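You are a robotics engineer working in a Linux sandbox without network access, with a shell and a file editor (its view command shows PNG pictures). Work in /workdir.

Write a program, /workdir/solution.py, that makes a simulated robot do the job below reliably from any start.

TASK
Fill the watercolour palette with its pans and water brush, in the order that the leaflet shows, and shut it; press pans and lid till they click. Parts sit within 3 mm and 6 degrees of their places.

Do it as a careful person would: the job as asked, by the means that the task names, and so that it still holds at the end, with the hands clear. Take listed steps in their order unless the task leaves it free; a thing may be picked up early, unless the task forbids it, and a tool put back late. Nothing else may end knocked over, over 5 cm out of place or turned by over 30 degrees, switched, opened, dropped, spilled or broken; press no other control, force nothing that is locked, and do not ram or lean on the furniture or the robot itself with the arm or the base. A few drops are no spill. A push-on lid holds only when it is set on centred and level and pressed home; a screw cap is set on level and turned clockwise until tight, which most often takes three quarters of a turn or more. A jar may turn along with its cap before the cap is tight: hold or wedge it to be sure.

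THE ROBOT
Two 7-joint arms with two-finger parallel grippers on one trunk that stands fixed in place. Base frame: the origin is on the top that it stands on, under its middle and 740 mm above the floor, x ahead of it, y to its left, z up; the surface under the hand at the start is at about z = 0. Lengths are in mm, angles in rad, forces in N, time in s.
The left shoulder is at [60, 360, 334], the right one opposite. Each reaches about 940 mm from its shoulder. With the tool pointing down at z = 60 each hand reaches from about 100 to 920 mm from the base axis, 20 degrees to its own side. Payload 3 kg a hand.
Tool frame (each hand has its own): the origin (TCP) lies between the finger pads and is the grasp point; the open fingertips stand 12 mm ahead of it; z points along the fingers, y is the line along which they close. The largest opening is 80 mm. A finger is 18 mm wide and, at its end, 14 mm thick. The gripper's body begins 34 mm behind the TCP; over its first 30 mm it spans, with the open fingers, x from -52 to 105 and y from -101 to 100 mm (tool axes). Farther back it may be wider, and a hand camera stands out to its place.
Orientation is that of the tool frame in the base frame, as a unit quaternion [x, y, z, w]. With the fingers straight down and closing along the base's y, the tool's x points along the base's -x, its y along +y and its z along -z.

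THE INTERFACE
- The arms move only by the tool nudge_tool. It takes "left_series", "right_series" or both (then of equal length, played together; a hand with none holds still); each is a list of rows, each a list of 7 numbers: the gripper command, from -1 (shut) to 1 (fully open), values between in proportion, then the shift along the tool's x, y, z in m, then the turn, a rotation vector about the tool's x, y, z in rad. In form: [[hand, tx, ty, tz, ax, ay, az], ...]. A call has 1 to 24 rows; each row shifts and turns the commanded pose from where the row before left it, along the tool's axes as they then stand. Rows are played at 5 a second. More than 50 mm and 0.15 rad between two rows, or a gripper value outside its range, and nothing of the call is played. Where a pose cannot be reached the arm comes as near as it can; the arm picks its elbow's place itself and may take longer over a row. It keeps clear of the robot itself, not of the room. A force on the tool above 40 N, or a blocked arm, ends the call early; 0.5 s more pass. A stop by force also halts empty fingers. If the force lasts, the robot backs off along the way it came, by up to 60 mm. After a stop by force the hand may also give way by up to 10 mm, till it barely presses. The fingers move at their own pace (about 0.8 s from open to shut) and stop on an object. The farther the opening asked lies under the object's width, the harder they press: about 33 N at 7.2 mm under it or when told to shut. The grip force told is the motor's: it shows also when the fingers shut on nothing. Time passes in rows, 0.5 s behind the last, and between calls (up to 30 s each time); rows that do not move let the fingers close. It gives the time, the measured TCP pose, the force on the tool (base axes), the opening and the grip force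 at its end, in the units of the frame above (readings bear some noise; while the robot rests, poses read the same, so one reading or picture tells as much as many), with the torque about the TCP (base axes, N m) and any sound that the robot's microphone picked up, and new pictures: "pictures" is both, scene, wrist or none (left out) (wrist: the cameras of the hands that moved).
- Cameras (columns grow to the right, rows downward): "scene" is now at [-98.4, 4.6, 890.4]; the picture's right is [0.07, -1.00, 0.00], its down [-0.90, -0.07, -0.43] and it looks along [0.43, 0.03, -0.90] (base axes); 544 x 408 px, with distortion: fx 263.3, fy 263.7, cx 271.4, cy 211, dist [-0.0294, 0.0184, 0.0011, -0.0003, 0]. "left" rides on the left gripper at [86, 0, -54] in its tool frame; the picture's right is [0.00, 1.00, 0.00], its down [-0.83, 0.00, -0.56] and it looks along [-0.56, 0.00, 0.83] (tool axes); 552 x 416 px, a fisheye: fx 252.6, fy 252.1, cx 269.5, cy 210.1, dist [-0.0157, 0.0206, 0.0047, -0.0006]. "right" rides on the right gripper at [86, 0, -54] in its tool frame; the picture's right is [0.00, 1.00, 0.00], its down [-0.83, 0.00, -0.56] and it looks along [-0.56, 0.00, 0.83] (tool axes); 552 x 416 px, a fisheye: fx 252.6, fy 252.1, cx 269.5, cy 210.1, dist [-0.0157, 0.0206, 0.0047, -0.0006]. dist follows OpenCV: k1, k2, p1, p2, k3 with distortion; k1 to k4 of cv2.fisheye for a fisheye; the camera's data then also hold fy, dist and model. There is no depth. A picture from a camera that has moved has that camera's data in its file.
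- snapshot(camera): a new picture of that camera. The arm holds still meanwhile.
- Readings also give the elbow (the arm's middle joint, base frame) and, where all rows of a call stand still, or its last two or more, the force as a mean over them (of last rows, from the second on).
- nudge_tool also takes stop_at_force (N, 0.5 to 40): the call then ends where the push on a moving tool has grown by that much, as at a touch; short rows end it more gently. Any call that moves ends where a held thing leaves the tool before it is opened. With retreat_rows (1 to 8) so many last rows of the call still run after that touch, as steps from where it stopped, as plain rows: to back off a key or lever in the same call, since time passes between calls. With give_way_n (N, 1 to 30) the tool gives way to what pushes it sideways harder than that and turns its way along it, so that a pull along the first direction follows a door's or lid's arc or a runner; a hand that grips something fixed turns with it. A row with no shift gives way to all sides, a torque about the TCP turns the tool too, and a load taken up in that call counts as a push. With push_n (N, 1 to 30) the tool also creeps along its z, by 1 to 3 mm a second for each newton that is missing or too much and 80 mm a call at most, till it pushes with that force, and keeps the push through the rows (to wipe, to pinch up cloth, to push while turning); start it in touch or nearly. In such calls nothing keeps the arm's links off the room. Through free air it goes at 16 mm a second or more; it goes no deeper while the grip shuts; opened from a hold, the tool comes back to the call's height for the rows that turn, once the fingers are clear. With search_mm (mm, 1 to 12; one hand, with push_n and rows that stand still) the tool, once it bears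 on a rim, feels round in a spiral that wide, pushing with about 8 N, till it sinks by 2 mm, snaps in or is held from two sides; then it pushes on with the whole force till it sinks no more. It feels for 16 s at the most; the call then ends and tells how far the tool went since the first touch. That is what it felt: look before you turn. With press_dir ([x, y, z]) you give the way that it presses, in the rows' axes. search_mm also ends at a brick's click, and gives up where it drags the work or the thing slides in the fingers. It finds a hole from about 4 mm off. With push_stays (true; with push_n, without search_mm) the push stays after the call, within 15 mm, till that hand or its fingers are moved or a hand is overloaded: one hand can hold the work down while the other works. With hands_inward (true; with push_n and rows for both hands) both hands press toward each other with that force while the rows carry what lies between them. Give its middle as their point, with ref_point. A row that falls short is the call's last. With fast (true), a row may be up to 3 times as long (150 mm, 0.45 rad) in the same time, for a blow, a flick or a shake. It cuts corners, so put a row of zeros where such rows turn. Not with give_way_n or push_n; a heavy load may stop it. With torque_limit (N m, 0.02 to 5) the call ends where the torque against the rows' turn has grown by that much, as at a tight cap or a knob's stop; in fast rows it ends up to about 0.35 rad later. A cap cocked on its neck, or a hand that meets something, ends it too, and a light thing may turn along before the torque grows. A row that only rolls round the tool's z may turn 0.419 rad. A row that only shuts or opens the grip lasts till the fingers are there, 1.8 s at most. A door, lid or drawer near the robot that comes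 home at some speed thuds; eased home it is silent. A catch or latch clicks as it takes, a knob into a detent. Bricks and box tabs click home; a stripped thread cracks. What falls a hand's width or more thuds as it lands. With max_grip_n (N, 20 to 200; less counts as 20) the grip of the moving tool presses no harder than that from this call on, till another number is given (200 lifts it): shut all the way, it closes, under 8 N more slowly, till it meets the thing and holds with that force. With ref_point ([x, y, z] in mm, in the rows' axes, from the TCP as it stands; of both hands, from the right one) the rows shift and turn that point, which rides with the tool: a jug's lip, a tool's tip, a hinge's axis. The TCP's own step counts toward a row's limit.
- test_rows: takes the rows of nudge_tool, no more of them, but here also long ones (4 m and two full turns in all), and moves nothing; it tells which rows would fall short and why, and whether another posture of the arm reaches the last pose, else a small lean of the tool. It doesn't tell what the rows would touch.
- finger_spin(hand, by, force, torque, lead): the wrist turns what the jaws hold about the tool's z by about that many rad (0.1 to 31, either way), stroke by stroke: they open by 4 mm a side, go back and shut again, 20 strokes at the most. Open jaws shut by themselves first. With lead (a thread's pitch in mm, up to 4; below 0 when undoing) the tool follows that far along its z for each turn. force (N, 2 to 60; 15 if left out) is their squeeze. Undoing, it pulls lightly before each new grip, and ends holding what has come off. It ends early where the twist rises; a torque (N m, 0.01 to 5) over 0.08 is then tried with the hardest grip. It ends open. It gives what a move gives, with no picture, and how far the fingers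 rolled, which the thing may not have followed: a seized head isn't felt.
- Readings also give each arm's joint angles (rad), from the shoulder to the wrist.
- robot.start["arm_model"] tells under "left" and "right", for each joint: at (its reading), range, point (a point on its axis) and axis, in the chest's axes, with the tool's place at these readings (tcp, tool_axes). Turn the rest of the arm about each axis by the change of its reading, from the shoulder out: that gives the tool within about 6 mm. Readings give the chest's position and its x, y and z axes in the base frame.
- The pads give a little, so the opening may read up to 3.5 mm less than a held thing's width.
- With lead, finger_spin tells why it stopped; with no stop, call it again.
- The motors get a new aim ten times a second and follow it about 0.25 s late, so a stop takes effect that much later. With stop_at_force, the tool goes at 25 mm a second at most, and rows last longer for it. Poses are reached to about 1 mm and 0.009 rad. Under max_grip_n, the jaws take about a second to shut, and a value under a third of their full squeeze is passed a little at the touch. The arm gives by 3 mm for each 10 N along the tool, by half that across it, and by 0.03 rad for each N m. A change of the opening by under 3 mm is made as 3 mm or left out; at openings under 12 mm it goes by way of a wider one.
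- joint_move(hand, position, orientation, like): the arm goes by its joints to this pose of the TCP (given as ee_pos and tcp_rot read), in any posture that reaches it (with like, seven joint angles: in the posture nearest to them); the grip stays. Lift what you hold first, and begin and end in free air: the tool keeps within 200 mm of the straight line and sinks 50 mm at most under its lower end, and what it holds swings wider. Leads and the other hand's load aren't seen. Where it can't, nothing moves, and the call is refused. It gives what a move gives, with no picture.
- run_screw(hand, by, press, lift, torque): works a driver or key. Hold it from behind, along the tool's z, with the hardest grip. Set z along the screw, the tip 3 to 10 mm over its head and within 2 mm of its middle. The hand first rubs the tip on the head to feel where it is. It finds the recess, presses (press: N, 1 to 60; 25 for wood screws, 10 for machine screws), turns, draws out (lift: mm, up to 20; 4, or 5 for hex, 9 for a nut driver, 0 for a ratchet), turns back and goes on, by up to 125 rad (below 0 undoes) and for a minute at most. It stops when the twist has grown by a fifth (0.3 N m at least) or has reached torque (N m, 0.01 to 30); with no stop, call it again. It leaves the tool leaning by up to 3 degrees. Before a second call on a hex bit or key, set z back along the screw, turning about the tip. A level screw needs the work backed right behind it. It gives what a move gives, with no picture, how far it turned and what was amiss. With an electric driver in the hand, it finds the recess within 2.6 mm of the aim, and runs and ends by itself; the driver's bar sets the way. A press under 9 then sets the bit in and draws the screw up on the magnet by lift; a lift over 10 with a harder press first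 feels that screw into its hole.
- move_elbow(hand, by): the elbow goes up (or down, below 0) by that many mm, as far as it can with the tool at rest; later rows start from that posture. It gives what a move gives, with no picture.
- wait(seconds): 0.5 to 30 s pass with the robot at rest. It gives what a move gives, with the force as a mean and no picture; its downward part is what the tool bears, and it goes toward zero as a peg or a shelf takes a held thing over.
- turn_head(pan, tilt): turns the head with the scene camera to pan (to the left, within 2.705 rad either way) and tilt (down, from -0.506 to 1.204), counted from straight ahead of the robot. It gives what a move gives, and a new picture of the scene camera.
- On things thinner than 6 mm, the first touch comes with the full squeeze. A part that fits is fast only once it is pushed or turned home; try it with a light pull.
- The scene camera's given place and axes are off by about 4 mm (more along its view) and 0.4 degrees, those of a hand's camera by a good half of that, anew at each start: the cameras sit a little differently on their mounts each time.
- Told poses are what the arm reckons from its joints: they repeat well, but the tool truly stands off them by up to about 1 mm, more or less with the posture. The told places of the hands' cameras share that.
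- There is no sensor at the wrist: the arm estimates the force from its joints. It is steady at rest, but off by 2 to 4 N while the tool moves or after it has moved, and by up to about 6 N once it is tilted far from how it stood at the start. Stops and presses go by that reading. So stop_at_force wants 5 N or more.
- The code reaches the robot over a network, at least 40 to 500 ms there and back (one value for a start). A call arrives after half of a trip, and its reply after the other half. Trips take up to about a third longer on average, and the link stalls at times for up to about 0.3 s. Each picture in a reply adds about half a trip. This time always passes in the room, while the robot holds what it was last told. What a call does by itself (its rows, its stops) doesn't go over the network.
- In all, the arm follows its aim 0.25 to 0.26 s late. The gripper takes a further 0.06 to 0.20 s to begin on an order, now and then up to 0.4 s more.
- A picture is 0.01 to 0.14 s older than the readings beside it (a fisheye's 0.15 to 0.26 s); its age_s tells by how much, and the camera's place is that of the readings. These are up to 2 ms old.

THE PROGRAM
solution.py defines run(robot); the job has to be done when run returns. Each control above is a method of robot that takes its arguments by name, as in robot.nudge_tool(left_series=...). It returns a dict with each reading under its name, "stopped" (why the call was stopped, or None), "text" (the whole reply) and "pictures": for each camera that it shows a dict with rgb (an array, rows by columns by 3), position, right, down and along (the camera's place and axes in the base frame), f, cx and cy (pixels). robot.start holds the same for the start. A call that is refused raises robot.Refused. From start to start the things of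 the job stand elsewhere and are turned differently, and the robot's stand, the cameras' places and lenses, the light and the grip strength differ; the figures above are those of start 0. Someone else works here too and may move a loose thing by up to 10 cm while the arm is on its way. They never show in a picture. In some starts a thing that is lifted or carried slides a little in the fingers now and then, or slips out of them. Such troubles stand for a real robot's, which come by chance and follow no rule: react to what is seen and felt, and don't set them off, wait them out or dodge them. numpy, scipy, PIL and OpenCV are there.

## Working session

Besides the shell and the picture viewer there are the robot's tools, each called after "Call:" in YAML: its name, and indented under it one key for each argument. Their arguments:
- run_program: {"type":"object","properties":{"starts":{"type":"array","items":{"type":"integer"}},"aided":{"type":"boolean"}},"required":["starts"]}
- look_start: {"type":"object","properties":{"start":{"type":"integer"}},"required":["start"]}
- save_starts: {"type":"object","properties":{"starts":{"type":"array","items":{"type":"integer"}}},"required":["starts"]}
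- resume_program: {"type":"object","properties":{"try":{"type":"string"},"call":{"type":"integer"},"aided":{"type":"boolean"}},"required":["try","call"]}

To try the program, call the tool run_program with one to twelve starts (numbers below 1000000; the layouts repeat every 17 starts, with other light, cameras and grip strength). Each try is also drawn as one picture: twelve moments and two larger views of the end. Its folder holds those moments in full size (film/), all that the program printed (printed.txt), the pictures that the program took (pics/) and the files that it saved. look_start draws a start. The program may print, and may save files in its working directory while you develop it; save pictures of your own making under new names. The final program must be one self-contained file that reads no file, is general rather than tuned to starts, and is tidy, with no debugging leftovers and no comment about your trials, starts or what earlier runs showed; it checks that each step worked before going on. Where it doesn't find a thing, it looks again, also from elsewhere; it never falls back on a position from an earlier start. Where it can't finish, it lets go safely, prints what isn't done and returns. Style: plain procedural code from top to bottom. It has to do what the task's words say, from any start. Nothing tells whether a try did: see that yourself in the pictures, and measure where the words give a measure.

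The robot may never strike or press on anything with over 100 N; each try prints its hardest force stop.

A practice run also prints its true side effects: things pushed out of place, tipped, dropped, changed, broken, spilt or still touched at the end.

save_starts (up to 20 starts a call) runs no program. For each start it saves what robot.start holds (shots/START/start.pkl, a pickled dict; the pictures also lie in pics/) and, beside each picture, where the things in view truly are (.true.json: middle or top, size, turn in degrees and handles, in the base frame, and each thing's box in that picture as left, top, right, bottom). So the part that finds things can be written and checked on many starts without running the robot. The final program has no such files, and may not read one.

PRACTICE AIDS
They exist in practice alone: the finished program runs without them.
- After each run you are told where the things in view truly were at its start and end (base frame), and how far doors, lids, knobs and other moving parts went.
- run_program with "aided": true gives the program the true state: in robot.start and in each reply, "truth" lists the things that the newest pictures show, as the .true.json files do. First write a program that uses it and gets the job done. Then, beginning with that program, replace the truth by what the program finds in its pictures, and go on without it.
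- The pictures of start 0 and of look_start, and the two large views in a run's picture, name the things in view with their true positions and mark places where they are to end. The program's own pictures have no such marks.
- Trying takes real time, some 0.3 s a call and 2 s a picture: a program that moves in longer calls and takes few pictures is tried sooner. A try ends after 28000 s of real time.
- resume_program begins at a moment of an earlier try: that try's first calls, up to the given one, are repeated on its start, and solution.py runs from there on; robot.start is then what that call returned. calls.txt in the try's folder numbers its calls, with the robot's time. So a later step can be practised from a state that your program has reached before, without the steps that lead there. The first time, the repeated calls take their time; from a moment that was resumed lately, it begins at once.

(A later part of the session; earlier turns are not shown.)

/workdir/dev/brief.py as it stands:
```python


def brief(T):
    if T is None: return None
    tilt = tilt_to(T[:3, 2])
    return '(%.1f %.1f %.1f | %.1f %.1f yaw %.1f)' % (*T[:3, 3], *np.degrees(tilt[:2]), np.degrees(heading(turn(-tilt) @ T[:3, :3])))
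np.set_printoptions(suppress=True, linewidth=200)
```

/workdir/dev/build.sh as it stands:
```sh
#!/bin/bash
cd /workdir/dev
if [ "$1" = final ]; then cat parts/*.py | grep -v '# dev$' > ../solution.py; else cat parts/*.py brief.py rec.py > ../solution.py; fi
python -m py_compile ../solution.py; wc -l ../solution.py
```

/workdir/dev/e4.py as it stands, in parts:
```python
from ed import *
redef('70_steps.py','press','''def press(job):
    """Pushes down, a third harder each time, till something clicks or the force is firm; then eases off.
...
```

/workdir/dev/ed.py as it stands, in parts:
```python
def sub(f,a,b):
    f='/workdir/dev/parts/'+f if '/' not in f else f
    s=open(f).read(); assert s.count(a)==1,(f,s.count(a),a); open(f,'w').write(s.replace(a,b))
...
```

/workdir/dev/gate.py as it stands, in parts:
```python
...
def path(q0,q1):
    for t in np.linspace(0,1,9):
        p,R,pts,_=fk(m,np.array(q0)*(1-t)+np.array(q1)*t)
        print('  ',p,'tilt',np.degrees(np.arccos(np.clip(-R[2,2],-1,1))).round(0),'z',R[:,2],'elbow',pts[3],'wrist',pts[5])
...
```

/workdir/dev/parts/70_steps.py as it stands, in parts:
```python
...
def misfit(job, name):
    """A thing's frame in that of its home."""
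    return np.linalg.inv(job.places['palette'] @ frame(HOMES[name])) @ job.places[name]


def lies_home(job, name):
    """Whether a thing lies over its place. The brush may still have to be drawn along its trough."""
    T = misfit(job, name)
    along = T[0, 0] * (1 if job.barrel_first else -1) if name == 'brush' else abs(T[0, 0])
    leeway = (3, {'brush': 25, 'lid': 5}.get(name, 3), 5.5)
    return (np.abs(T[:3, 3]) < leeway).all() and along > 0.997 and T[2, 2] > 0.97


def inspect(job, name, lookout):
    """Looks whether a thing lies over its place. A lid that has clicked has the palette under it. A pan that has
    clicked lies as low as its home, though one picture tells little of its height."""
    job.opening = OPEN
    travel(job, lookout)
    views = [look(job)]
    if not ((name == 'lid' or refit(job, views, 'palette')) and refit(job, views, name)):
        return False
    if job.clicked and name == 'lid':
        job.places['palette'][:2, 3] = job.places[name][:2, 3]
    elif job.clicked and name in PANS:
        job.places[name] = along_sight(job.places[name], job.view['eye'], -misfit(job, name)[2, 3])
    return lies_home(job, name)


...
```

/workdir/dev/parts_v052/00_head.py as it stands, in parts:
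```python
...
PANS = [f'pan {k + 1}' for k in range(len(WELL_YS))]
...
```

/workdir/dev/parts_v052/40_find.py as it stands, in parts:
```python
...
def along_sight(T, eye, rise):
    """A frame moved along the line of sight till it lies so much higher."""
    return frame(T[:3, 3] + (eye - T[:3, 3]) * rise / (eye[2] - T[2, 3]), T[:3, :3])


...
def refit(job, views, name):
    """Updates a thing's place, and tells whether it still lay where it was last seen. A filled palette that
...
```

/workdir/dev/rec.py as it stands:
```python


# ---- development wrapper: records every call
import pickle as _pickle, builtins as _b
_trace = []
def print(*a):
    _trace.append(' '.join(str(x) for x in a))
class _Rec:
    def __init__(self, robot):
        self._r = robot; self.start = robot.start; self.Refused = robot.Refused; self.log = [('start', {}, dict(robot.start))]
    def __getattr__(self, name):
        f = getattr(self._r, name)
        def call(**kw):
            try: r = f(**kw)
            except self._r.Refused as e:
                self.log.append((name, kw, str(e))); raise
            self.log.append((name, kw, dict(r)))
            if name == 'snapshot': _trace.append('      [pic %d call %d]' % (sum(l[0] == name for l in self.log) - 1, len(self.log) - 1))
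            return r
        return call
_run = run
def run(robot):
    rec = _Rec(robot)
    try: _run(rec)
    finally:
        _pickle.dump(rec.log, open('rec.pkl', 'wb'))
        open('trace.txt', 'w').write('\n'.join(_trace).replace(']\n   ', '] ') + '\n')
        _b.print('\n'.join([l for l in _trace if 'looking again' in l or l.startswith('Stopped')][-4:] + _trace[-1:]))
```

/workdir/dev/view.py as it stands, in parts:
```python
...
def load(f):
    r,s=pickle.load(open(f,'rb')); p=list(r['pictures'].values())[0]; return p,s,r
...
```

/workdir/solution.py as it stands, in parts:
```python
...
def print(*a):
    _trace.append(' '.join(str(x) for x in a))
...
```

```bash
cd /workdir/dev; cat parts/50_move.py parts/60_plan.py
```

```text
# ---------------------------------------------------------------- moving the arms

def tool_frame(pose):
    return frame(pose[:3], turn([pose[3], pose[4], 0]) @ turn([0, 0, pose[5]]) @ DOWN)


def middle_yaw(arm, place):
    return np.arctan2(place[1] - arm.side * SHOULDER[1], place[0] - SHOULDER[0]) + arm.yaw


def pose_for(arm, tool):
    tilt = tilt_to(-tool[:3, 2])
    yaw = heading(turn(-tilt) @ tool[:3, :3] @ DOWN)
    return np.r_[tool[:3, 3], tilt[:2], wrap(yaw, middle_yaw(arm, apply(tool, -HAND_LENGTH * UP)))]


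def lifted(pose, height):
    return pose + [0, 0, height, 0, 0, 0]


def backed(pose, distance):
    return pose - np.r_[tool_frame(pose)[:3, 2] * distance, 0, 0, 0]


def strain(arm, tool):
    """0 where the arm reaches a tool frame with ease, 1 at the limits of its joints and infinite beyond them."""
    wrist = apply(tool, -HAND_LENGTH * UP)
    span = wrist - SHOULDER * [1, arm.side, 1]
    ahead = span @ tool[:3, 2]
    aside = np.sqrt(span @ span - ahead ** 2) - WRIST_OFFSET
    stretch = np.hypot(ahead, aside)
    margin = min(stretch - 230, 712 - stretch)
    if margin >= 0:
        cosine = (FOREARM ** 2 + stretch ** 2 - UPPER_ARM ** 2) / (2 * FOREARM * stretch)
        bend = np.arctan2(aside, ahead) - np.arccos(cosine)
        margin = min(margin, 100 * (bend + 0.2), 60 * (2.75 - abs(pose_for(arm, tool)[5] - middle_yaw(arm, wrist))))
    return max(0.0, 1 - margin / 30) ** 2 if margin >= 0 else np.inf


@lru_cache
def hand_points(opening):
    points = []
    for (low, high), step in zip(hand_boxes(opening), (7, 7, 9, 9, 12, 40, 12, 40, 12)):
        points += product(*[np.linspace(a, b, 2 + int((b - a) / step)) for a, b in zip(low[:2], high[:2])],
                          (low[2], high[2] - 10, high[2]))
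    return np.array(points)


def loaded_points(job):
    """Points on the hand and on what it holds, in the tool's frame."""
    if not job.held:
        return hand_points(round(job.opening))
    return np.vstack([hand_points(round(width(job))), apply(job.grip, corners(SIZES[job.held]))])


def room(job, tool, points, boxes=()):
    """How far points of the tool stay from the table, the leaflet, the arms' feet and the boxes."""
    points = apply(tool, points)
    gaps = [points[:, 2].min() + 1.5,
            np.hypot(points[:, 0] - SHOULDER[0], np.abs(points[:, 1]) - SHOULDER[1]).min() - FOOT_RADIUS]
    if job.leaflet is not None:
        gaps.append(before_leaflet(job.leaflet, points).min() - 6)
    low = points[points[:, 2] < 60]
    return min(gaps + [box_distance(low, T, size).min() for T, size in boxes if len(low)])


def raised(pose, points, height=TRAVEL_HEIGHT):
    return lifted(pose, max(0, height - apply(tool_frame(pose), points)[:, 2].min()))


def measured(job):
    """The tool's frame by the last reading, shifted to agree with the camera's place at the last picture."""
    axes = Rotation.from_quat(job.reading[job.arm.hand + '_tcp_rot']).as_matrix()
    return frame(job.reading[job.arm.hand + '_ee_pos'] + job.drift, axes)


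def width(job):
    return job.reading[job.arm.hand + '_gripper_width']


def force(job):
    return np.array(job.reading[job.arm.hand + '_force'])


def poses_along(start, way, step, angle):
    poses = [start]
    for goal in way:
        change = goal - poses[-1]
        count = int(max(np.linalg.norm(change[:3]) / step, np.linalg.norm(change[3:]) / angle)) + 1
        poses += list(np.linspace(poses[-1], goal, count + 1)[1:])
    return poses


def rows_along(job, way, step, angle):
    frames = [tool_frame(pose) for pose in poses_along(job.pose, way, step, angle)]
    changes = [np.linalg.inv(a) @ b for a, b in zip(frames, frames[1:])]
    return np.array([[2 * job.opening / OPEN - 1, *T[:3, 3] / 1000, *Rotation.from_matrix(T[:3, :3]).as_rotvec()]
                     for T in changes]).tolist()


def move(job, way, **options):
    """Plays the way and notes a click. Raises if the arm was stopped, fell short or lost what it held."""
    rows = rows_along(job, way, 30 if job.held else 45, 0.12)
    for first in range(0, len(rows), 24):
        job.reading = job.robot.nudge_tool(**{job.arm.hand + '_series': rows[first:first + 24]}, **options)
        job.clicked = 'snap' in job.reading['text'] or job.clicked and 'heard: pop' not in job.reading['text']
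        stop = job.reading['stopped'] or 'the arm fell short' * ('out of reach' in job.reading['text'])
        if job.held and ('left the tool' in stop or width(job) < 0.7 * SIZES[job.held].min()):
            job.held, stop = None, 'it slipped out of the fingers'
        if stop:
            job.pose = pose_for(job.arm, measured(job))
            raise RuntimeError(stop)
    job.pose = way[-1]


def aim(job, pose, **options):
    """Moves to a pose nearby, making up for how far the hand stands off its last order."""
    move(job, [job.pose + pose - pose_for(job.arm, measured(job))], **options)


def set_fingers(job, opening):
    job.opening = opening
    move(job, [job.pose])


def reaches(job, way):
    with suppress(job.robot.Refused):
        rows = rows_along(job, way, 300, 0.8)
        return 'fall short' not in job.robot.test_rows(**{job.arm.hand + '_series': rows})['text']
    return False


def route(job, goal, then=()):
    """A way to the goal that passes over all things, straight or by the arm's lane, along which the arm can
    go and then go on. None if there is none."""
    points, arm = loaded_points(job), job.arm
    ends = [raised(job.pose, points), raised(goal, points)]
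    lane = []
    for pose in ends:
        place = (arm.lane[0], np.clip(pose[1], *arm.lane[1:]), pose[2])
        yaw = np.clip(pose[5], middle_yaw(arm, place) - 2.6, middle_yaw(arm, place) + 2.6)
        lane.append(raised(np.array([*place, 0, 0, yaw]), points))
    ways = [(way, [tool_frame(pose) for pose in poses_along(way[0], way[1:], 20, 0.15)])
            for way in (ends, [ends[0], *lane, ends[1]])]
    for way, tools in sorted(ways, key=lambda way: sum(strain(arm, T) == np.inf for T in way[1])):
        least = min(0, room(job, tools[0], points))
        if (all(room(job, T, points) >= least and apply(T, points)[:, 2].min() > TRAVEL_HEIGHT - 6 for T in tools)
                and reaches(job, [*way, goal, *then])):
            return [*way, goal]
    return None


def travel(job, goal):
    way = route(job, goal)
    if way is None:
        raise RuntimeError('there is no clear way for the arm')
    move(job, way)


def take_over(job, arm):
    job.arm, job.views = arm, []
    job.pose = pose_for(arm, measured(job))


def photograph(job):
    """A picture from the working hand, taken once the arm has come to rest."""
    hand = job.arm.hand
    job.reading = job.robot.wait(seconds=0.6)
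    view = develop(job.robot.snapshot(camera=hand)['pictures'][hand], width(job))
    job.drift = view['tool'][:3, 3] - job.reading[hand + '_ee_pos']
    return view


def look(job):
    """A picture from the working hand, with the camera where it truly sits."""
    view = photograph(job)
    job.view = moved_view(view, frame(view['tool'][:3, :3] @ job.mounts[job.arm.hand]))
    return job.view


def calibrate(job):
    """Measures how the camera sits on the hand, against one background after another till the fingers show well."""
    start = job.pose
    for tilt, yaw in product((0, -0.3, 0.3), (0, -0.4, 0.4)):
        move(job, [start + [0, 0, 0, 0, tilt, yaw]])
        error = mount_error(photograph(job))
        if error is not None:
            break
    job.mounts[job.arm.hand] = np.zeros(3) if error is None else error
    print('mount', job.arm.hand, error, tilt, yaw)  # dev


def park(job):
    """Takes the empty hand up and aside, and straightens out the arm's posture there. The right hand stays
    near the board: drawn in towards its shoulder, it would swing its elbow out to the wall."""
    arm, job.opening = job.arm, OPEN
    place = [250, 720, 290] if arm is LEFT else [430, job.board[1, 3] - 320, 430]
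    with suppress(RuntimeError):
        move(job, route(job, np.r_[place, 0, 0, 0]) or [lifted(job.pose, place[2] - job.pose[2])])
    with suppress(job.robot.Refused):
        if measured(job)[2, 3] > place[2] - 50:
            job.reading = job.robot.joint_move(hand=arm.hand, position=place, orientation=[0, 1, 0, 0],
                                               like=arm.posture)


def use_arm(job, arm, afresh=False):
    """Brings this arm in with its elbow well up, after parking the one that has worked so far."""
    if job.arm is not arm or afresh:
        park(job)
        take_over(job, arm)
    if job.reading[arm.hand + '_elbow'][2] < 420:
        job.reading = job.robot.move_elbow(hand=arm.hand, by=150)
    if arm.hand not in job.mounts:
        calibrate(job)


# ---------------------------------------------------------------- choosing grips and places

def obstacles(job, *but):
    """Frames and sizes of all that lies about, but for the named things."""
    boxes = [(T, SIZES[name]) for name, T in job.places.items() if T is not None and name not in but]
    if 'palette' not in but and job.places['palette'] is not None:
        boxes += [(job.places['palette'] @ frame(HOMES[name]), SIZES[name]) for name in job.done]
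    return boxes + job.rests + [(job.board, BOARD - 3 * UP)]


def grips(name, T):
    """Ways to take a thing, as (cost, tool frame, opening, grip). A lean above 0 lifts the camera."""
    R = T[:3, :3]
    upright = np.abs(R[2]).argmax() if name in PANS else 2
    up = R[:, upright] * np.sign(R[2, upright])
    if name in PANS:
        axes = [axis for axis in (0, 1) if axis != upright]
        options = product(axes, (0, 0.35, -0.35, 0.7, -0.7), (0,), (0,), (-0.8, -0.6, *LEANS, 1.1, 1.3),
                          ((1, 15), (4, 15), (1, 9), (4, 9), (-1.5, 9)))
    elif name == 'lid':
        options = product((0,), (0,), (0, 15, -15, 30, -30, 50, -50, 65, -65, 80, -80), (0,), LEANS[:7],
                          ((1, 20), (1, 12), (-2.6, 6)))
    else:
        options = product((0,), (0,), (0, 10, -10, 20, -20, 56, -56), (0, 0.17, -0.17, 0.3, -0.3), LEANS[:7],
                          ((3.5, 18), (3.5, 10)))
    for (axis, skew, shift, roll, lean, (depth, slack)), sign in product(options, (1, -1)):
        rolled = turn(R[:, 1] * roll)
        closing, above = rolled @ turn(up * skew) @ R[:, axis] * sign, rolled @ up
        along = turn(closing * lean) @ -above
        place = (T[:3, 3] + R[:, 1] * shift + above * (12 * np.cos(lean) + 9 * abs(np.sin(lean)) - depth)
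                 + 2 * np.sign(lean) * np.cross(closing, above))
        tool = frame(place, np.c_[np.cross(closing, along), closing, along])
        cost = (2 * abs(skew) + abs(shift) / 60 + abs(roll) + max(lean, -1.6 * lean) + angle_between(along, -UP)
                + 0.4 * (slack < 15) + 3 * (slack < 8) - 0.05 * depth)
        opening = min(OPEN, np.abs(closing @ rolled @ R) @ SIZES[name] + slack)
        yield cost, tool, round(opening), np.linalg.inv(tool) @ frame(T[:3, 3], rolled @ R)


def lies_square(job, name):
    """Whether a thing can go straight home: it lies level and, if it is the lid, lets the palette be seen."""
    T = job.places[name]
    ridge = apply(T, np.outer(np.linspace(-0.5, 0.5, 9), LID * [0, 1, 0]))
    hides = name == 'lid' and box_distance(ridge, job.places['palette'], PALETTE + 99 * UP).min() < LID[0] / 2 - 3
    return name == 'brush' or T[2, 2] > 0.997 and not hides


def fits_well(name, grip):
    """Whether a thing can be pressed home in this grip. The lid must be held near its middle; so must a pan, by
    its ends and with the fingers staying off the palette."""
    tool = np.linalg.inv(grip)
    if name not in PANS:
        return name == 'brush' or abs(tool[1, 3]) < 40
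    tips = tool[2, 3] + 12 * tool[2, 2] - 9 * abs(tool[2, 0])
    upright = tool[2, 0] > -0.08 and tool[2, 2] < -0.65
    return abs(tool[0, 1]) > 0.99 and upright and -2.5 < tips < 3.5 and abs(tool[1, 3]) < 7


def seats(job, name):
    """The frames, in the palette's, in which a thing is at home, with their cost."""
    if name == 'brush':
        return [(2 * abs(roll), frame(HOMES[name], turn([0, 0, 0 if job.barrel_first else np.pi]) @ turn([0, roll, 0])))
                for roll in (0, 0.15, -0.15, 0.3, -0.3)]
    return [(0, frame(HOMES[name], turn([0, 0, yaw]))) for yaw in (0, np.pi)]


def home_pose(job, arm, name, grip, seat):
    """The pose that sets the held thing home; the brush is let go with the fingers just above the pans."""
    pose = pose_for(arm, job.places['palette'] @ seat @ np.linalg.inv(grip))
    return raised(pose, hand_points(18), job.places['palette'][2, 3] + 13.3) if name == 'brush' else pose


def ways_home(job, arm, name, grip):
    """(cost, pose, seat) for taking a thing home in this grip, best first. A pan is seen best with the hand
    leaning and the camera over the empty wells; the lid wants room to be hooked on."""
    ways = []
    for cost, seat in seats(job, name) if fits_well(name, grip) else ():
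        if strain(arm, job.places['palette'] @ seat @ np.linalg.inv(grip)) < 0.55:
            pose = home_pose(job, arm, name, grip, seat)
            tool = tool_frame(pose)
            gap = room(job, tool, hand_points(round(min(OPEN, SIZES[name][0] + 8))), obstacles(job, name, 'palette'))
            if name in PANS:
                cost += 4 * abs(tool[2, 0] - 0.5) + 2 * (tool[:3, 0] @ job.places['palette'][:3, 1] > 0)
            if gap > 1.5:
                ways.append((cost + 2 * strain(arm, tool) + (20 if name == 'lid' else 3) / gap, pose, seat))
    return sorted(ways, key=lambda way: way[0])


def best_ways_home(job, name):
    """(cost, arm, pose) for taking a thing home in the best grips that there are."""
    ways = [(cost + way[0] + 0.5 * (arm is LEFT), arm, way[1])
            for cost, _, _, grip in sorted(grips(name, np.eye(4)), key=lambda option: option[0])
            if grip[1, 0] > 0.9 or name == 'brush' for arm in (RIGHT, LEFT) for way in ways_home(job, arm, name, grip)]
    return sorted(ways, key=lambda way: way[0])[:12]


def rest_leans(grip):
    """(cost, lean) for setting a thing down so that it comes to lie upright or, failing that, on its side."""
    leans = []
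    for lean in LEANS:
        tip = angle_between(DOWN @ turn([0, lean, 0]) @ grip[:3, 2], UP)
        if tip < 0.72 or abs(tip - np.pi / 2) < 0.37:
            leans.append((2.3 + 0.5 * abs(lean) + (2 * tip if tip < 0.72 else 5 + 6 * abs(tip - np.pi / 2)), lean))
    return leans


def free_spots(job, name):
    """(cost, place) for spots on the board where a thing can lie in line with the palette, clear of the rest,
    and be taken home from."""
    outline = np.array(list(product((-0.5, 0, 0.5), np.linspace(-0.5, 0.5, 9), (0,)))) * SIZES[name]
    boxes, ways, home = obstacles(job, name), best_ways_home(job, name), apply(job.places['palette'], HOMES[name])
    for x, y in product(np.arange(-80, 70, 20), np.arange(-200, 201, 20)):
        spot = apply(job.board, (x, y, (BOARD[2] + SIZES[name][2]) / 2))
        points = apply(level(*spot, heading(job.places['palette'])), outline)
        gap = min(box_distance(points, T, size).min() for T, size in boxes[:-1])
        if gap > 15 and box_distance(points, job.board, [*BOARD[:2], 100]).max() < -8:
            tools = ((cost, arm, frame(spot - home + UP) @ tool_frame(pose)) for cost, arm, pose in ways)
            onward = next((cost + strain(arm, tool) for cost, arm, tool in tools if strain(arm, tool) < 0.7
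                           and room(job, tool, hand_points(round(SIZES[name][0] + 15)), boxes) > 3), 20)
            again = np.linalg.norm(spot - job.source[:3, 3]) < 30
            barred = any(np.linalg.norm(spot[:2] - other[:2]) < 70 for other in job.barred)
            yield onward + again + 10 * barred + max(0, 2 - gap / 25) + np.linalg.norm(spot - home) / 500, spot


def ways_down(job):
    """Poses for setting the held thing down where it can be taken afresh, best first; last, where it came from."""
    name, arm, points, palette, ways = job.held, job.arm, loaded_points(job), job.places['palette'], []
    spots = list(free_spots(job, name)) if name != 'brush' and palette is not None else []
    for (onward, spot), (cost, lean), quarter in product(spots, sorted(rest_leans(job.grip))[:4], range(4)):
        R = turn([0, 0, heading(palette) + quarter * np.pi / 2]) @ DOWN @ turn([0, lean, 0])
        tool = frame(np.r_[(spot - R @ job.grip[:3, 3])[:2], BOARD[2] + 1 - (points @ R[2]).min()], R)
        crosswise = abs((R @ job.grip[:3, 0]) @ palette[:3, 1])
        if (name in PANS or crosswise < 0.2) and strain(arm, tool) < np.inf:
            pose = pose_for(arm, tool)
            ways.append((cost + onward + strain(arm, tool) + 0.5 * crosswise + 0.03 * abs(pose[5] - job.pose[5]), pose))
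    boxes, opened = obstacles(job, name), hand_points(round(min(OPEN, width(job) + 9)))
    poses = (pose for _, pose in sorted(ways, key=lambda way: way[0]) if room(job, tool_frame(pose), opened, boxes) > 2)
    return [*islice(poses, 25), lifted(pose_for(arm, job.source @ np.linalg.inv(job.grip)), 0.5)]


def pick_plans(job, name):
    """(cost, arm, pose, opening, grip, home pose or None) for the best ways to take a thing."""
    options, afresh = [], min((way[0] for way in best_ways_home(job, name)), default=0) + job.regrips
    for cost, tool, opening, grip in grips(name, job.places[name]):
        down = afresh + min(rest_leans(grip), default=(np.inf,))[0] if name != 'brush' else np.inf
        for arm in (RIGHT, LEFT):
            total = cost + strain(arm, tool) + 0.5 * (arm is LEFT)
            if total < np.inf and strain(arm, tool @ frame((0, 0, -65))) < np.inf:
                ways = ways_home(job, arm, name, grip) if lies_square(job, name) else []
                onward, home = min([(down, None)] + [way[:2] for way in ways], key=lambda way: way[0])
                total += onward + 0.5 * sum(angle_between(tool[:3, 1], other) < 0.2 for other in job.tried)
                options += [(total, arm, tool, opening, grip, home)] * bool(total < np.inf)
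    boxes, plans = obstacles(job, name), []
    for cost, arm, tool, opening, grip, home in sorted(options, key=lambda option: option[0]):
        if sum(plan[1] is arm for plan in plans) < 50 and room(job, tool, hand_points(opening), boxes) > 2:
            gap = min(room(job, tool @ frame((0, 0, -back)), hand_points(opening), boxes) for back in (10, 25, 65))
            plans += [(cost, arm, pose_for(arm, tool), opening, grip, home)] * bool(gap > 2)
    return plans


def hindrance(job, name):
    """The lid or a pan that leaves the fingers no room at this thing or at its home. None if there is none."""
    for other in [None] + [other for other in ('lid', *PANS) if other != name and job.places.get(other) is not None]:
        without = SimpleNamespace(**dict(vars(job), places={**job.places, other: None}))
        if best_ways_home(without, name) and pick_plans(without, name):
            return other
    return None
```

View /workdir/runs/053_start435/film.png

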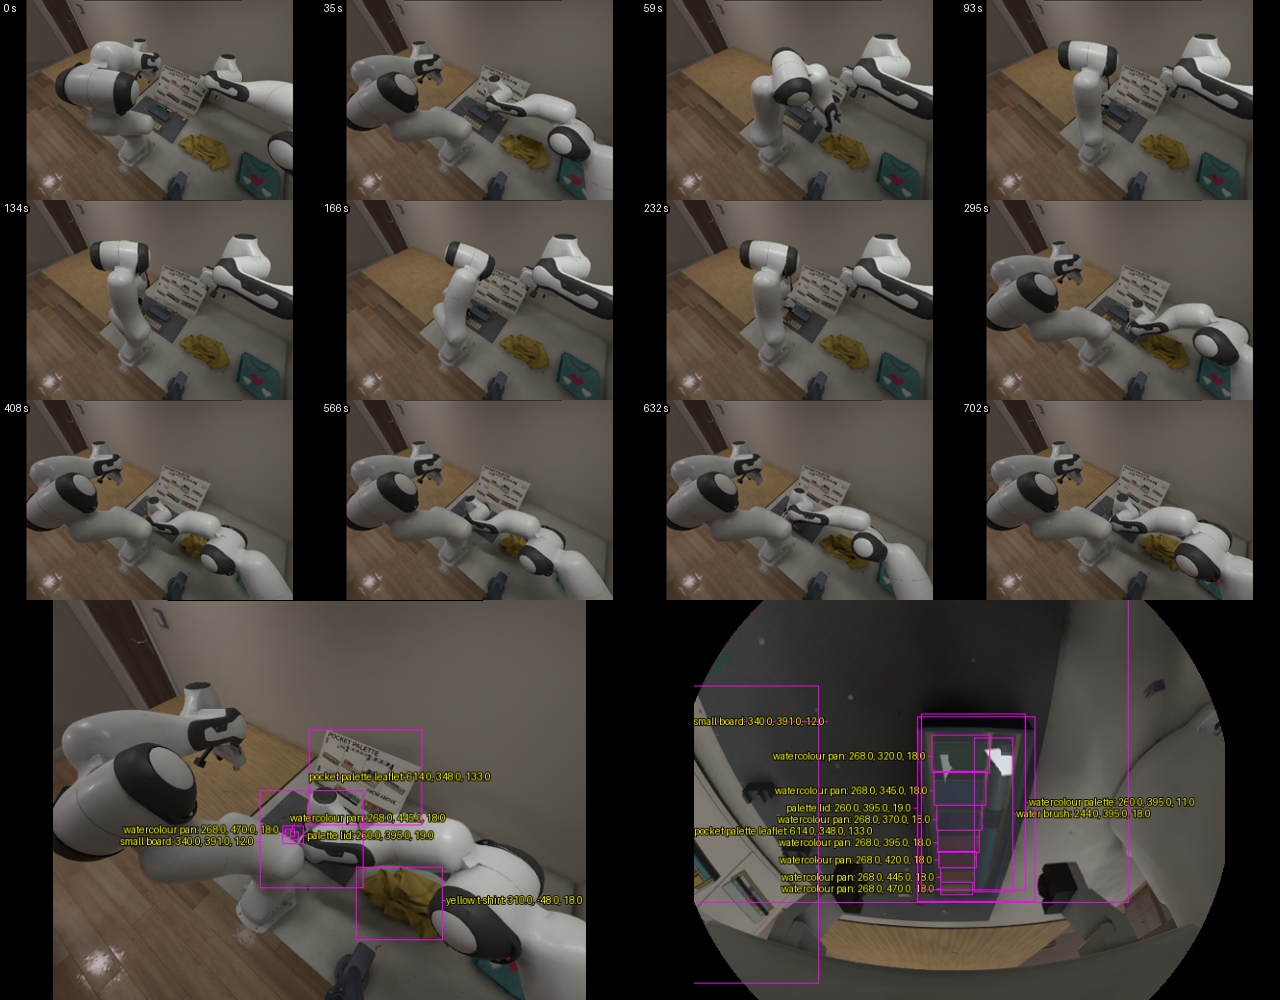

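```bash
cd /workdir/dev; cp -r parts parts_v053; ./build.sh final; cd ..; grep -nE "# dev|brief|truth|open\(|pickle|rec\b" solution.py; awk 'length>120{print FILENAME": "FNR}' solution.py; python -m pyflakes solution.py 2>&1 | head; grep -n "print(" solution.py; python - <<'E'
import ast,re,collections
src=open('/workdir/solution.py').read()
t=ast.parse(src)
names=collections.Counter(n.id for n in ast.walk(t) if isinstance(n,ast.Name) and isinstance(n.ctx,ast.Load))
for n in t.body:
    if isinstance(n,ast.FunctionDef) and names[n.name]==0: print('unused func',n.name)
    if isinstance(n,ast.Assign):
        for m in ast.walk(n.targets[0]):
            if isinstance(m,ast.Name) and names[m.id]==0: print('unused const',m.id)
    if isinstance(n,(ast.Import,ast.ImportFrom)):
        for a in n.names:
            if names[(a.asname or a.name)]==0: print('unused import',a.name)
for f in t.body:
    if isinstance(f,ast.FunctionDef):
        ld={n.id for n in ast.walk(f) if isinstance(n,ast.Name) and isinstance(n.ctx,ast.Load)}
        st={n.id for n in ast.walk(f) if isinstance(n,ast.Name) and isinstance(n.ctx,ast.Store)}|{a.arg for a in f.args.args}
        u=st-ld-{'_'}
        if u: print(f.name,'unused locals',u)
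attrs=collections.Counter((n.attr,type(n.ctx).__name__) for n in ast.walk(t) if isinstance(n,ast.Attribute) and isinstance(n.value,ast.Name) and n.value.id=='job')
print(sorted(attrs.items()))
E
```

```text
1578 ../solution.py
python3.13: No module named pyflakes
1550:            print(f'{thing}: {trouble}; looking again')
1572:        print(f'Stopped: {trouble}')
1578:    print('Not done: ' + ', '.join(left) if left else 'The palette is filled and shut.')
[(('arm', 'Load'), 27), (('arm', 'Store'), 1), (('barred', 'Load'), 3), (('barred', 'Store'), 1), (('barrel_first', 'Load'), 2), (('barrel_first', 'Store'), 1), (('board', 'Load'), 19), (('board', 'Store'), 1), (('clicked', 'Load'), 9), (('clicked', 'Store'), 3), (('done', 'Load'), 7), (('drift', 'Load'), 1), (('drift', 'Store'), 1), (('grip', 'Load'), 23), (('grip', 'Store'), 2), (('held', 'Load'), 16), (('held', 'Store'), 3), (('hues', 'Load'), 5), (('hues', 'Store'), 1), (('leaflet', 'Load'), 3), (('leaflet', 'Store'), 1), (('mounts', 'Load'), 3), (('opening', 'Load'), 3), (('opening', 'Store'), 7), (('places', 'Load'), 51), (('pose', 'Load'), 22), (('pose', 'Store'), 3), (('reading', 'Load'), 10), (('reading', 'Store'), 4), (('regrips', 'Load'), 2), (('regrips', 'Store'), 2), (('rests', 'Load'), 2), (('rests', 'Store'), 1), (('robot', 'Load'), 9), (('source', 'Load'), 3), (('source', 'Store'), 1), (('sure', 'Load'), 1), (('sure', 'Store'), 1), (('tried', 'Load'), 3), (('tried', 'Store'), 2), (('view', 'Load'), 5), (('view', 'Store'), 1), (('views', 'Load'), 4), (('views', 'Store'), 3)]
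```

```bash
cd /workdir/runs; for d in 053_* 044_*; do echo -n "$d "; python - "$d" <<'E'
import pickle,sys,re
d=sys.argv[1]
r=pickle.load(open(d+'/rec.pkl','rb'))
def texts(x):
    if isinstance(x,dict):
        if isinstance(x.get('text'),str): yield x['text']
        else:
            for v in x.values(): yield from texts(v)
    elif isinstance(x,(list,tuple)):
        for v in x: yield from texts(v)
out=[]
for t in texts(r):
    out+=re.findall(r'heard: ([^\n]*)',t)
print(len([o for o in out if 'snap' in o]),[o[:30] for o in out if not o.startswith('snap')])
E
done; ls 053_start422; head -c 600 053_start422/calls.txt
```

```text
053_start420 8 []
053_start421 8 []
053_start422 8 []
053_start423 9 ['pop']
053_start424 8 []
053_start425 8 []
053_start426 8 []
053_start430 8 []
053_start432 8 []
053_start433 8 []
053_start435 8 []
053_start436 8 []
044_start400 8 []
044_start401 8 []
044_start402 8 []
044_start403 8 []
044_start404 8 []
044_start405 8 []
044_start406 8 []
044_start407 8 []
044_start408 8 []
044_start409 8 []
044_start410 8 []
044_start411 8 []
calls.txt
film
film.png
pics
printed.txt
rec.pkl
solution.py
trace.txt
1 1.8 s nudge_tool
2 2.1 s test_rows
3 4.9 s nudge_tool
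4 6.6 s joint_move
5 7.6 s nudge_tool
6 9.0 s wait
7 9.3 s snapshot
8 9.7 s test_rows
9 11.5 s nudge_tool
10 12.9 s wait
11 13.2 s snapshot
12 13.7 s test_rows
13 15.7 s nudge_tool
14 17.1 s wait
15 17.4 s snapshot
16 17.9 s test_rows
17 19.9 s nudge_tool
18 21.3 s wait
19 21.5 s snapshot
20 22.8 s test_rows
21 25.0 s nudge_tool
22 26.4 s wait
23 26.7 s snapshot
24 27.9 s test_rows
25 29.5 s nudge_tool
26 30.9 s wait
27 31.2 s snapshot
28 39.9 s test_rows
29 42.5 s nudge_tool
30 43.8 s joint_move
31 44.8 s nudge_tool
32 46.3 s wait
33 46.
```

```bash
cd /workdir/runs/053_start423; awk '/DONE pan 1/{f=1} f{print} /DONE pan 2/{exit}' trace.txt | cut -c1-170; cat printed.txt
```

```text
DONE pan 1 69.6
plan pan 2 right 4.07 [386.14 368.84  21.2    0.13   0.03   1.77] 45 None
      [pic 12 call 71] refit pan 2 1.0 False (386.9 370.8 12.1 | -0.0 -0.0 yaw 11.5)
      [pic 13 call 74] refit pan 2 1.0 False (386.5 370.8 12.1 | -0.0 -0.0 yaw 11.6)
   held pan 2 29.4 True (-0.0 -1.9 9.2 | -172.5 0.0 yaw 90.0)
down pan 2 [259.37  27.2   22.23   0.13  -0.     1.57]    [pic 14 call 85] refit pan 2 1.0 False (259.0 29.4 12.2 | 0.0 -0.0 yaw -0.0)
plan pan 2 right 1.24 [258.98  31.41  26.07  -0.52  -0.     1.57] 45 [268.86 242.1   32.08  -0.52   0.     1.57]    [pic 15 call 91] refit pan 2 1.0 False (259.8 30.3 12.
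      [pic 16 call 94] refit pan 2 0.97 False (259.6 30.6 12.2 | 0.0 0.0 yaw 0.0)
   held pan 2 29.1 True (0.0 1.8 13.4 | 150.1 -0.0 yaw 90.0)
      [pic 17 call 99] grip pan 2 0.98 39 (0.0 0.3 0.0 | 0.1 0.0 yaw 0.0)
      [pic 18 call 103] grip pan 2 1.0 40 (0.0 -0.1 0.0 | 0.0 -0.0 yaw 0.0)
   refit palette 0.84 False (260.9 190.2 10.9 | 0.1 0.0 yaw -0.1)
      [pic 19 call 106] grip pan 2 1.0 40 (0.0 0.0 0.0 | 0.0 -0.0 yaw 0.0)
   refit palette 0.82 False (260.9 190.2 11.1 | 0.0 0.1 yaw -0.1)
   sink (0, 0, 0) [-0.507  0.13   1.212  0.001 -0.008  0.005] [2.0, 0.3, 3.0] press [267.6, 241.2, 33.0] [ 1.7 -0.5  4.8] False
   press [267.6, 241.3, 33.0] [ 1.3 -1.7  7.3] False
   press [267.6, 241.3, 32.9] [ 0.7 -1.4 11.2] False
   press [267.6, 241.3, 32.8] [ 2.1 -1.7 13.1] False
   press [267.6, 241.4, 32.8] [ 1.9 -2.9 15.6] False
   press [268.0, 241.1, 32.0] [ 1.1 -5.3 20.9] True
      [pic 20 call 124] refit palette 0.76 False (261.0 190.4 10.8 | 0.0 0.1 yaw -0.1)
   refit pan 2 0.67 False (270.1 237.2 29.8 | -0.0 -0.0 yaw 0.1)
plan pan 2 right 1.74 [270.12 239.22  43.73  -0.52  -0.     1.57] 45 [268.96 242.35  31.74  -0.52   0.     1.57]    [pic 21 call 130] refit pan 2 0.87 False (268.9 240.1 
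      [pic 22 call 133] refit pan 2 0.85 False (268.9 240.3 18.3 | -0.0 -0.0 yaw 0.2)
   held pan 2 29.1 True (0.0 2.3 13.4 | 149.8 -0.0 yaw 90.0)
      [pic 23 call 138] grip pan 2 1.0 40 (-0.0 0.0 0.0 | 0.1 0.0 yaw -0.0)
      [pic 24 call 142] grip pan 2 1.0 40 (0.0 0.0 0.0 | 0.1 -0.0 yaw 0.0)
   refit palette 0.83 False (260.9 189.9 10.4 | 0.0 0.1 yaw -0.1)
      [pic 25 call 145] grip pan 2 1.0 40 (-0.0 0.1 0.0 | 0.1 0.0 yaw -0.0)
   refit palette 0.82 False (260.4 189.8 11.0 | 0.0 0.1 yaw -0.1)
   sink (0, 0, 0) [-0.114  0.361  1.583 -0.004  0.005 -0.005] [-0.6, 0.0, 4.9] press [267.9, 242.1, 33.2] [-1.3 -1.3  7.4] False
   press [267.9, 242.2, 33.1] [-1.9 -3.  10.2] False
   press [267.8, 242.1, 33.1] [-0.2 -1.2 11.4] False
   press [267.8, 242.2, 33.0] [-0.9 -3.3 15.9] False
   press [267.7, 241.7, 32.0] [-1.8 -6.  19.2] True
      [pic 26 call 162] refit palette 0.79 False (260.8 190.2 10.6 | -0.0 0.0 yaw -0.0)
   refit pan 2 0.85 False (268.7 240.3 18.0 | -0.0 -0.0 yaw -0.1)
   sits pan 2 (0.1 0.3 0.0 | 0.0 -0.0 yaw -0.1)
DONE pan 2 158.5
pan 5: it slipped out of the fingers; looking again
The palette is filled and shut.
```

```bash
cd /workdir/dev; python - <<'E'
from ed import *
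sub('70_steps.py',"""    if not ((name == 'lid' or refit(job, views, 'palette')) and refit(job, views, name)):
        return False
    if job.clicked and name == 'lid':
        job.places['palette'][:2, 3] = job.places[name][:2, 3]
    elif job.clicked and name in PANS:
        job.places[name] = along_sight(job.places[name], job.view['eye'], -misfit(job, name)[2, 3])
    return lies_home(job, name)""",
"""    if name != 'lid' and not refit(job, views, 'palette'):
        return False
    unmoved = refit(job, views, name)
    if job.clicked and name in PANS and job.places[name] is not None:
        job.places[name] = along_sight(job.places[name], job.view['eye'], -misfit(job, name)[2, 3])
    elif not unmoved:
        return False
    elif job.clicked and name == 'lid':
        job.places['palette'][:2, 3] = job.places[name][:2, 3]
    return lies_home(job, name)""")
E
./build.sh; cd /workdir; python - <<'E'
import sys
sys.path.insert(0,'/workdir/dev')
from PIL import Image
import glob
print(sorted(glob.glob('/workdir/runs/053_start423/pics/*.png'))[18:28])
E
```

```text
1631 ../solution.py
['/workdir/runs/053_start423/pics/107_right.png', '/workdir/runs/053_start423/pics/110_right.png', '/workdir/runs/053_start423/pics/116_right.png', '/workdir/runs/053_start423/pics/120_right.png', '/workdir/runs/053_start423/pics/124_right.png', '/workdir/runs/053_start423/pics/144_right.png', '/workdir/runs/053_start423/pics/151_right.png', '/workdir/runs/053_start423/pics/154_right.png', '/workdir/runs/053_start423/pics/160_right.png', '/workdir/runs/053_start423/pics/164_right.png']
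```

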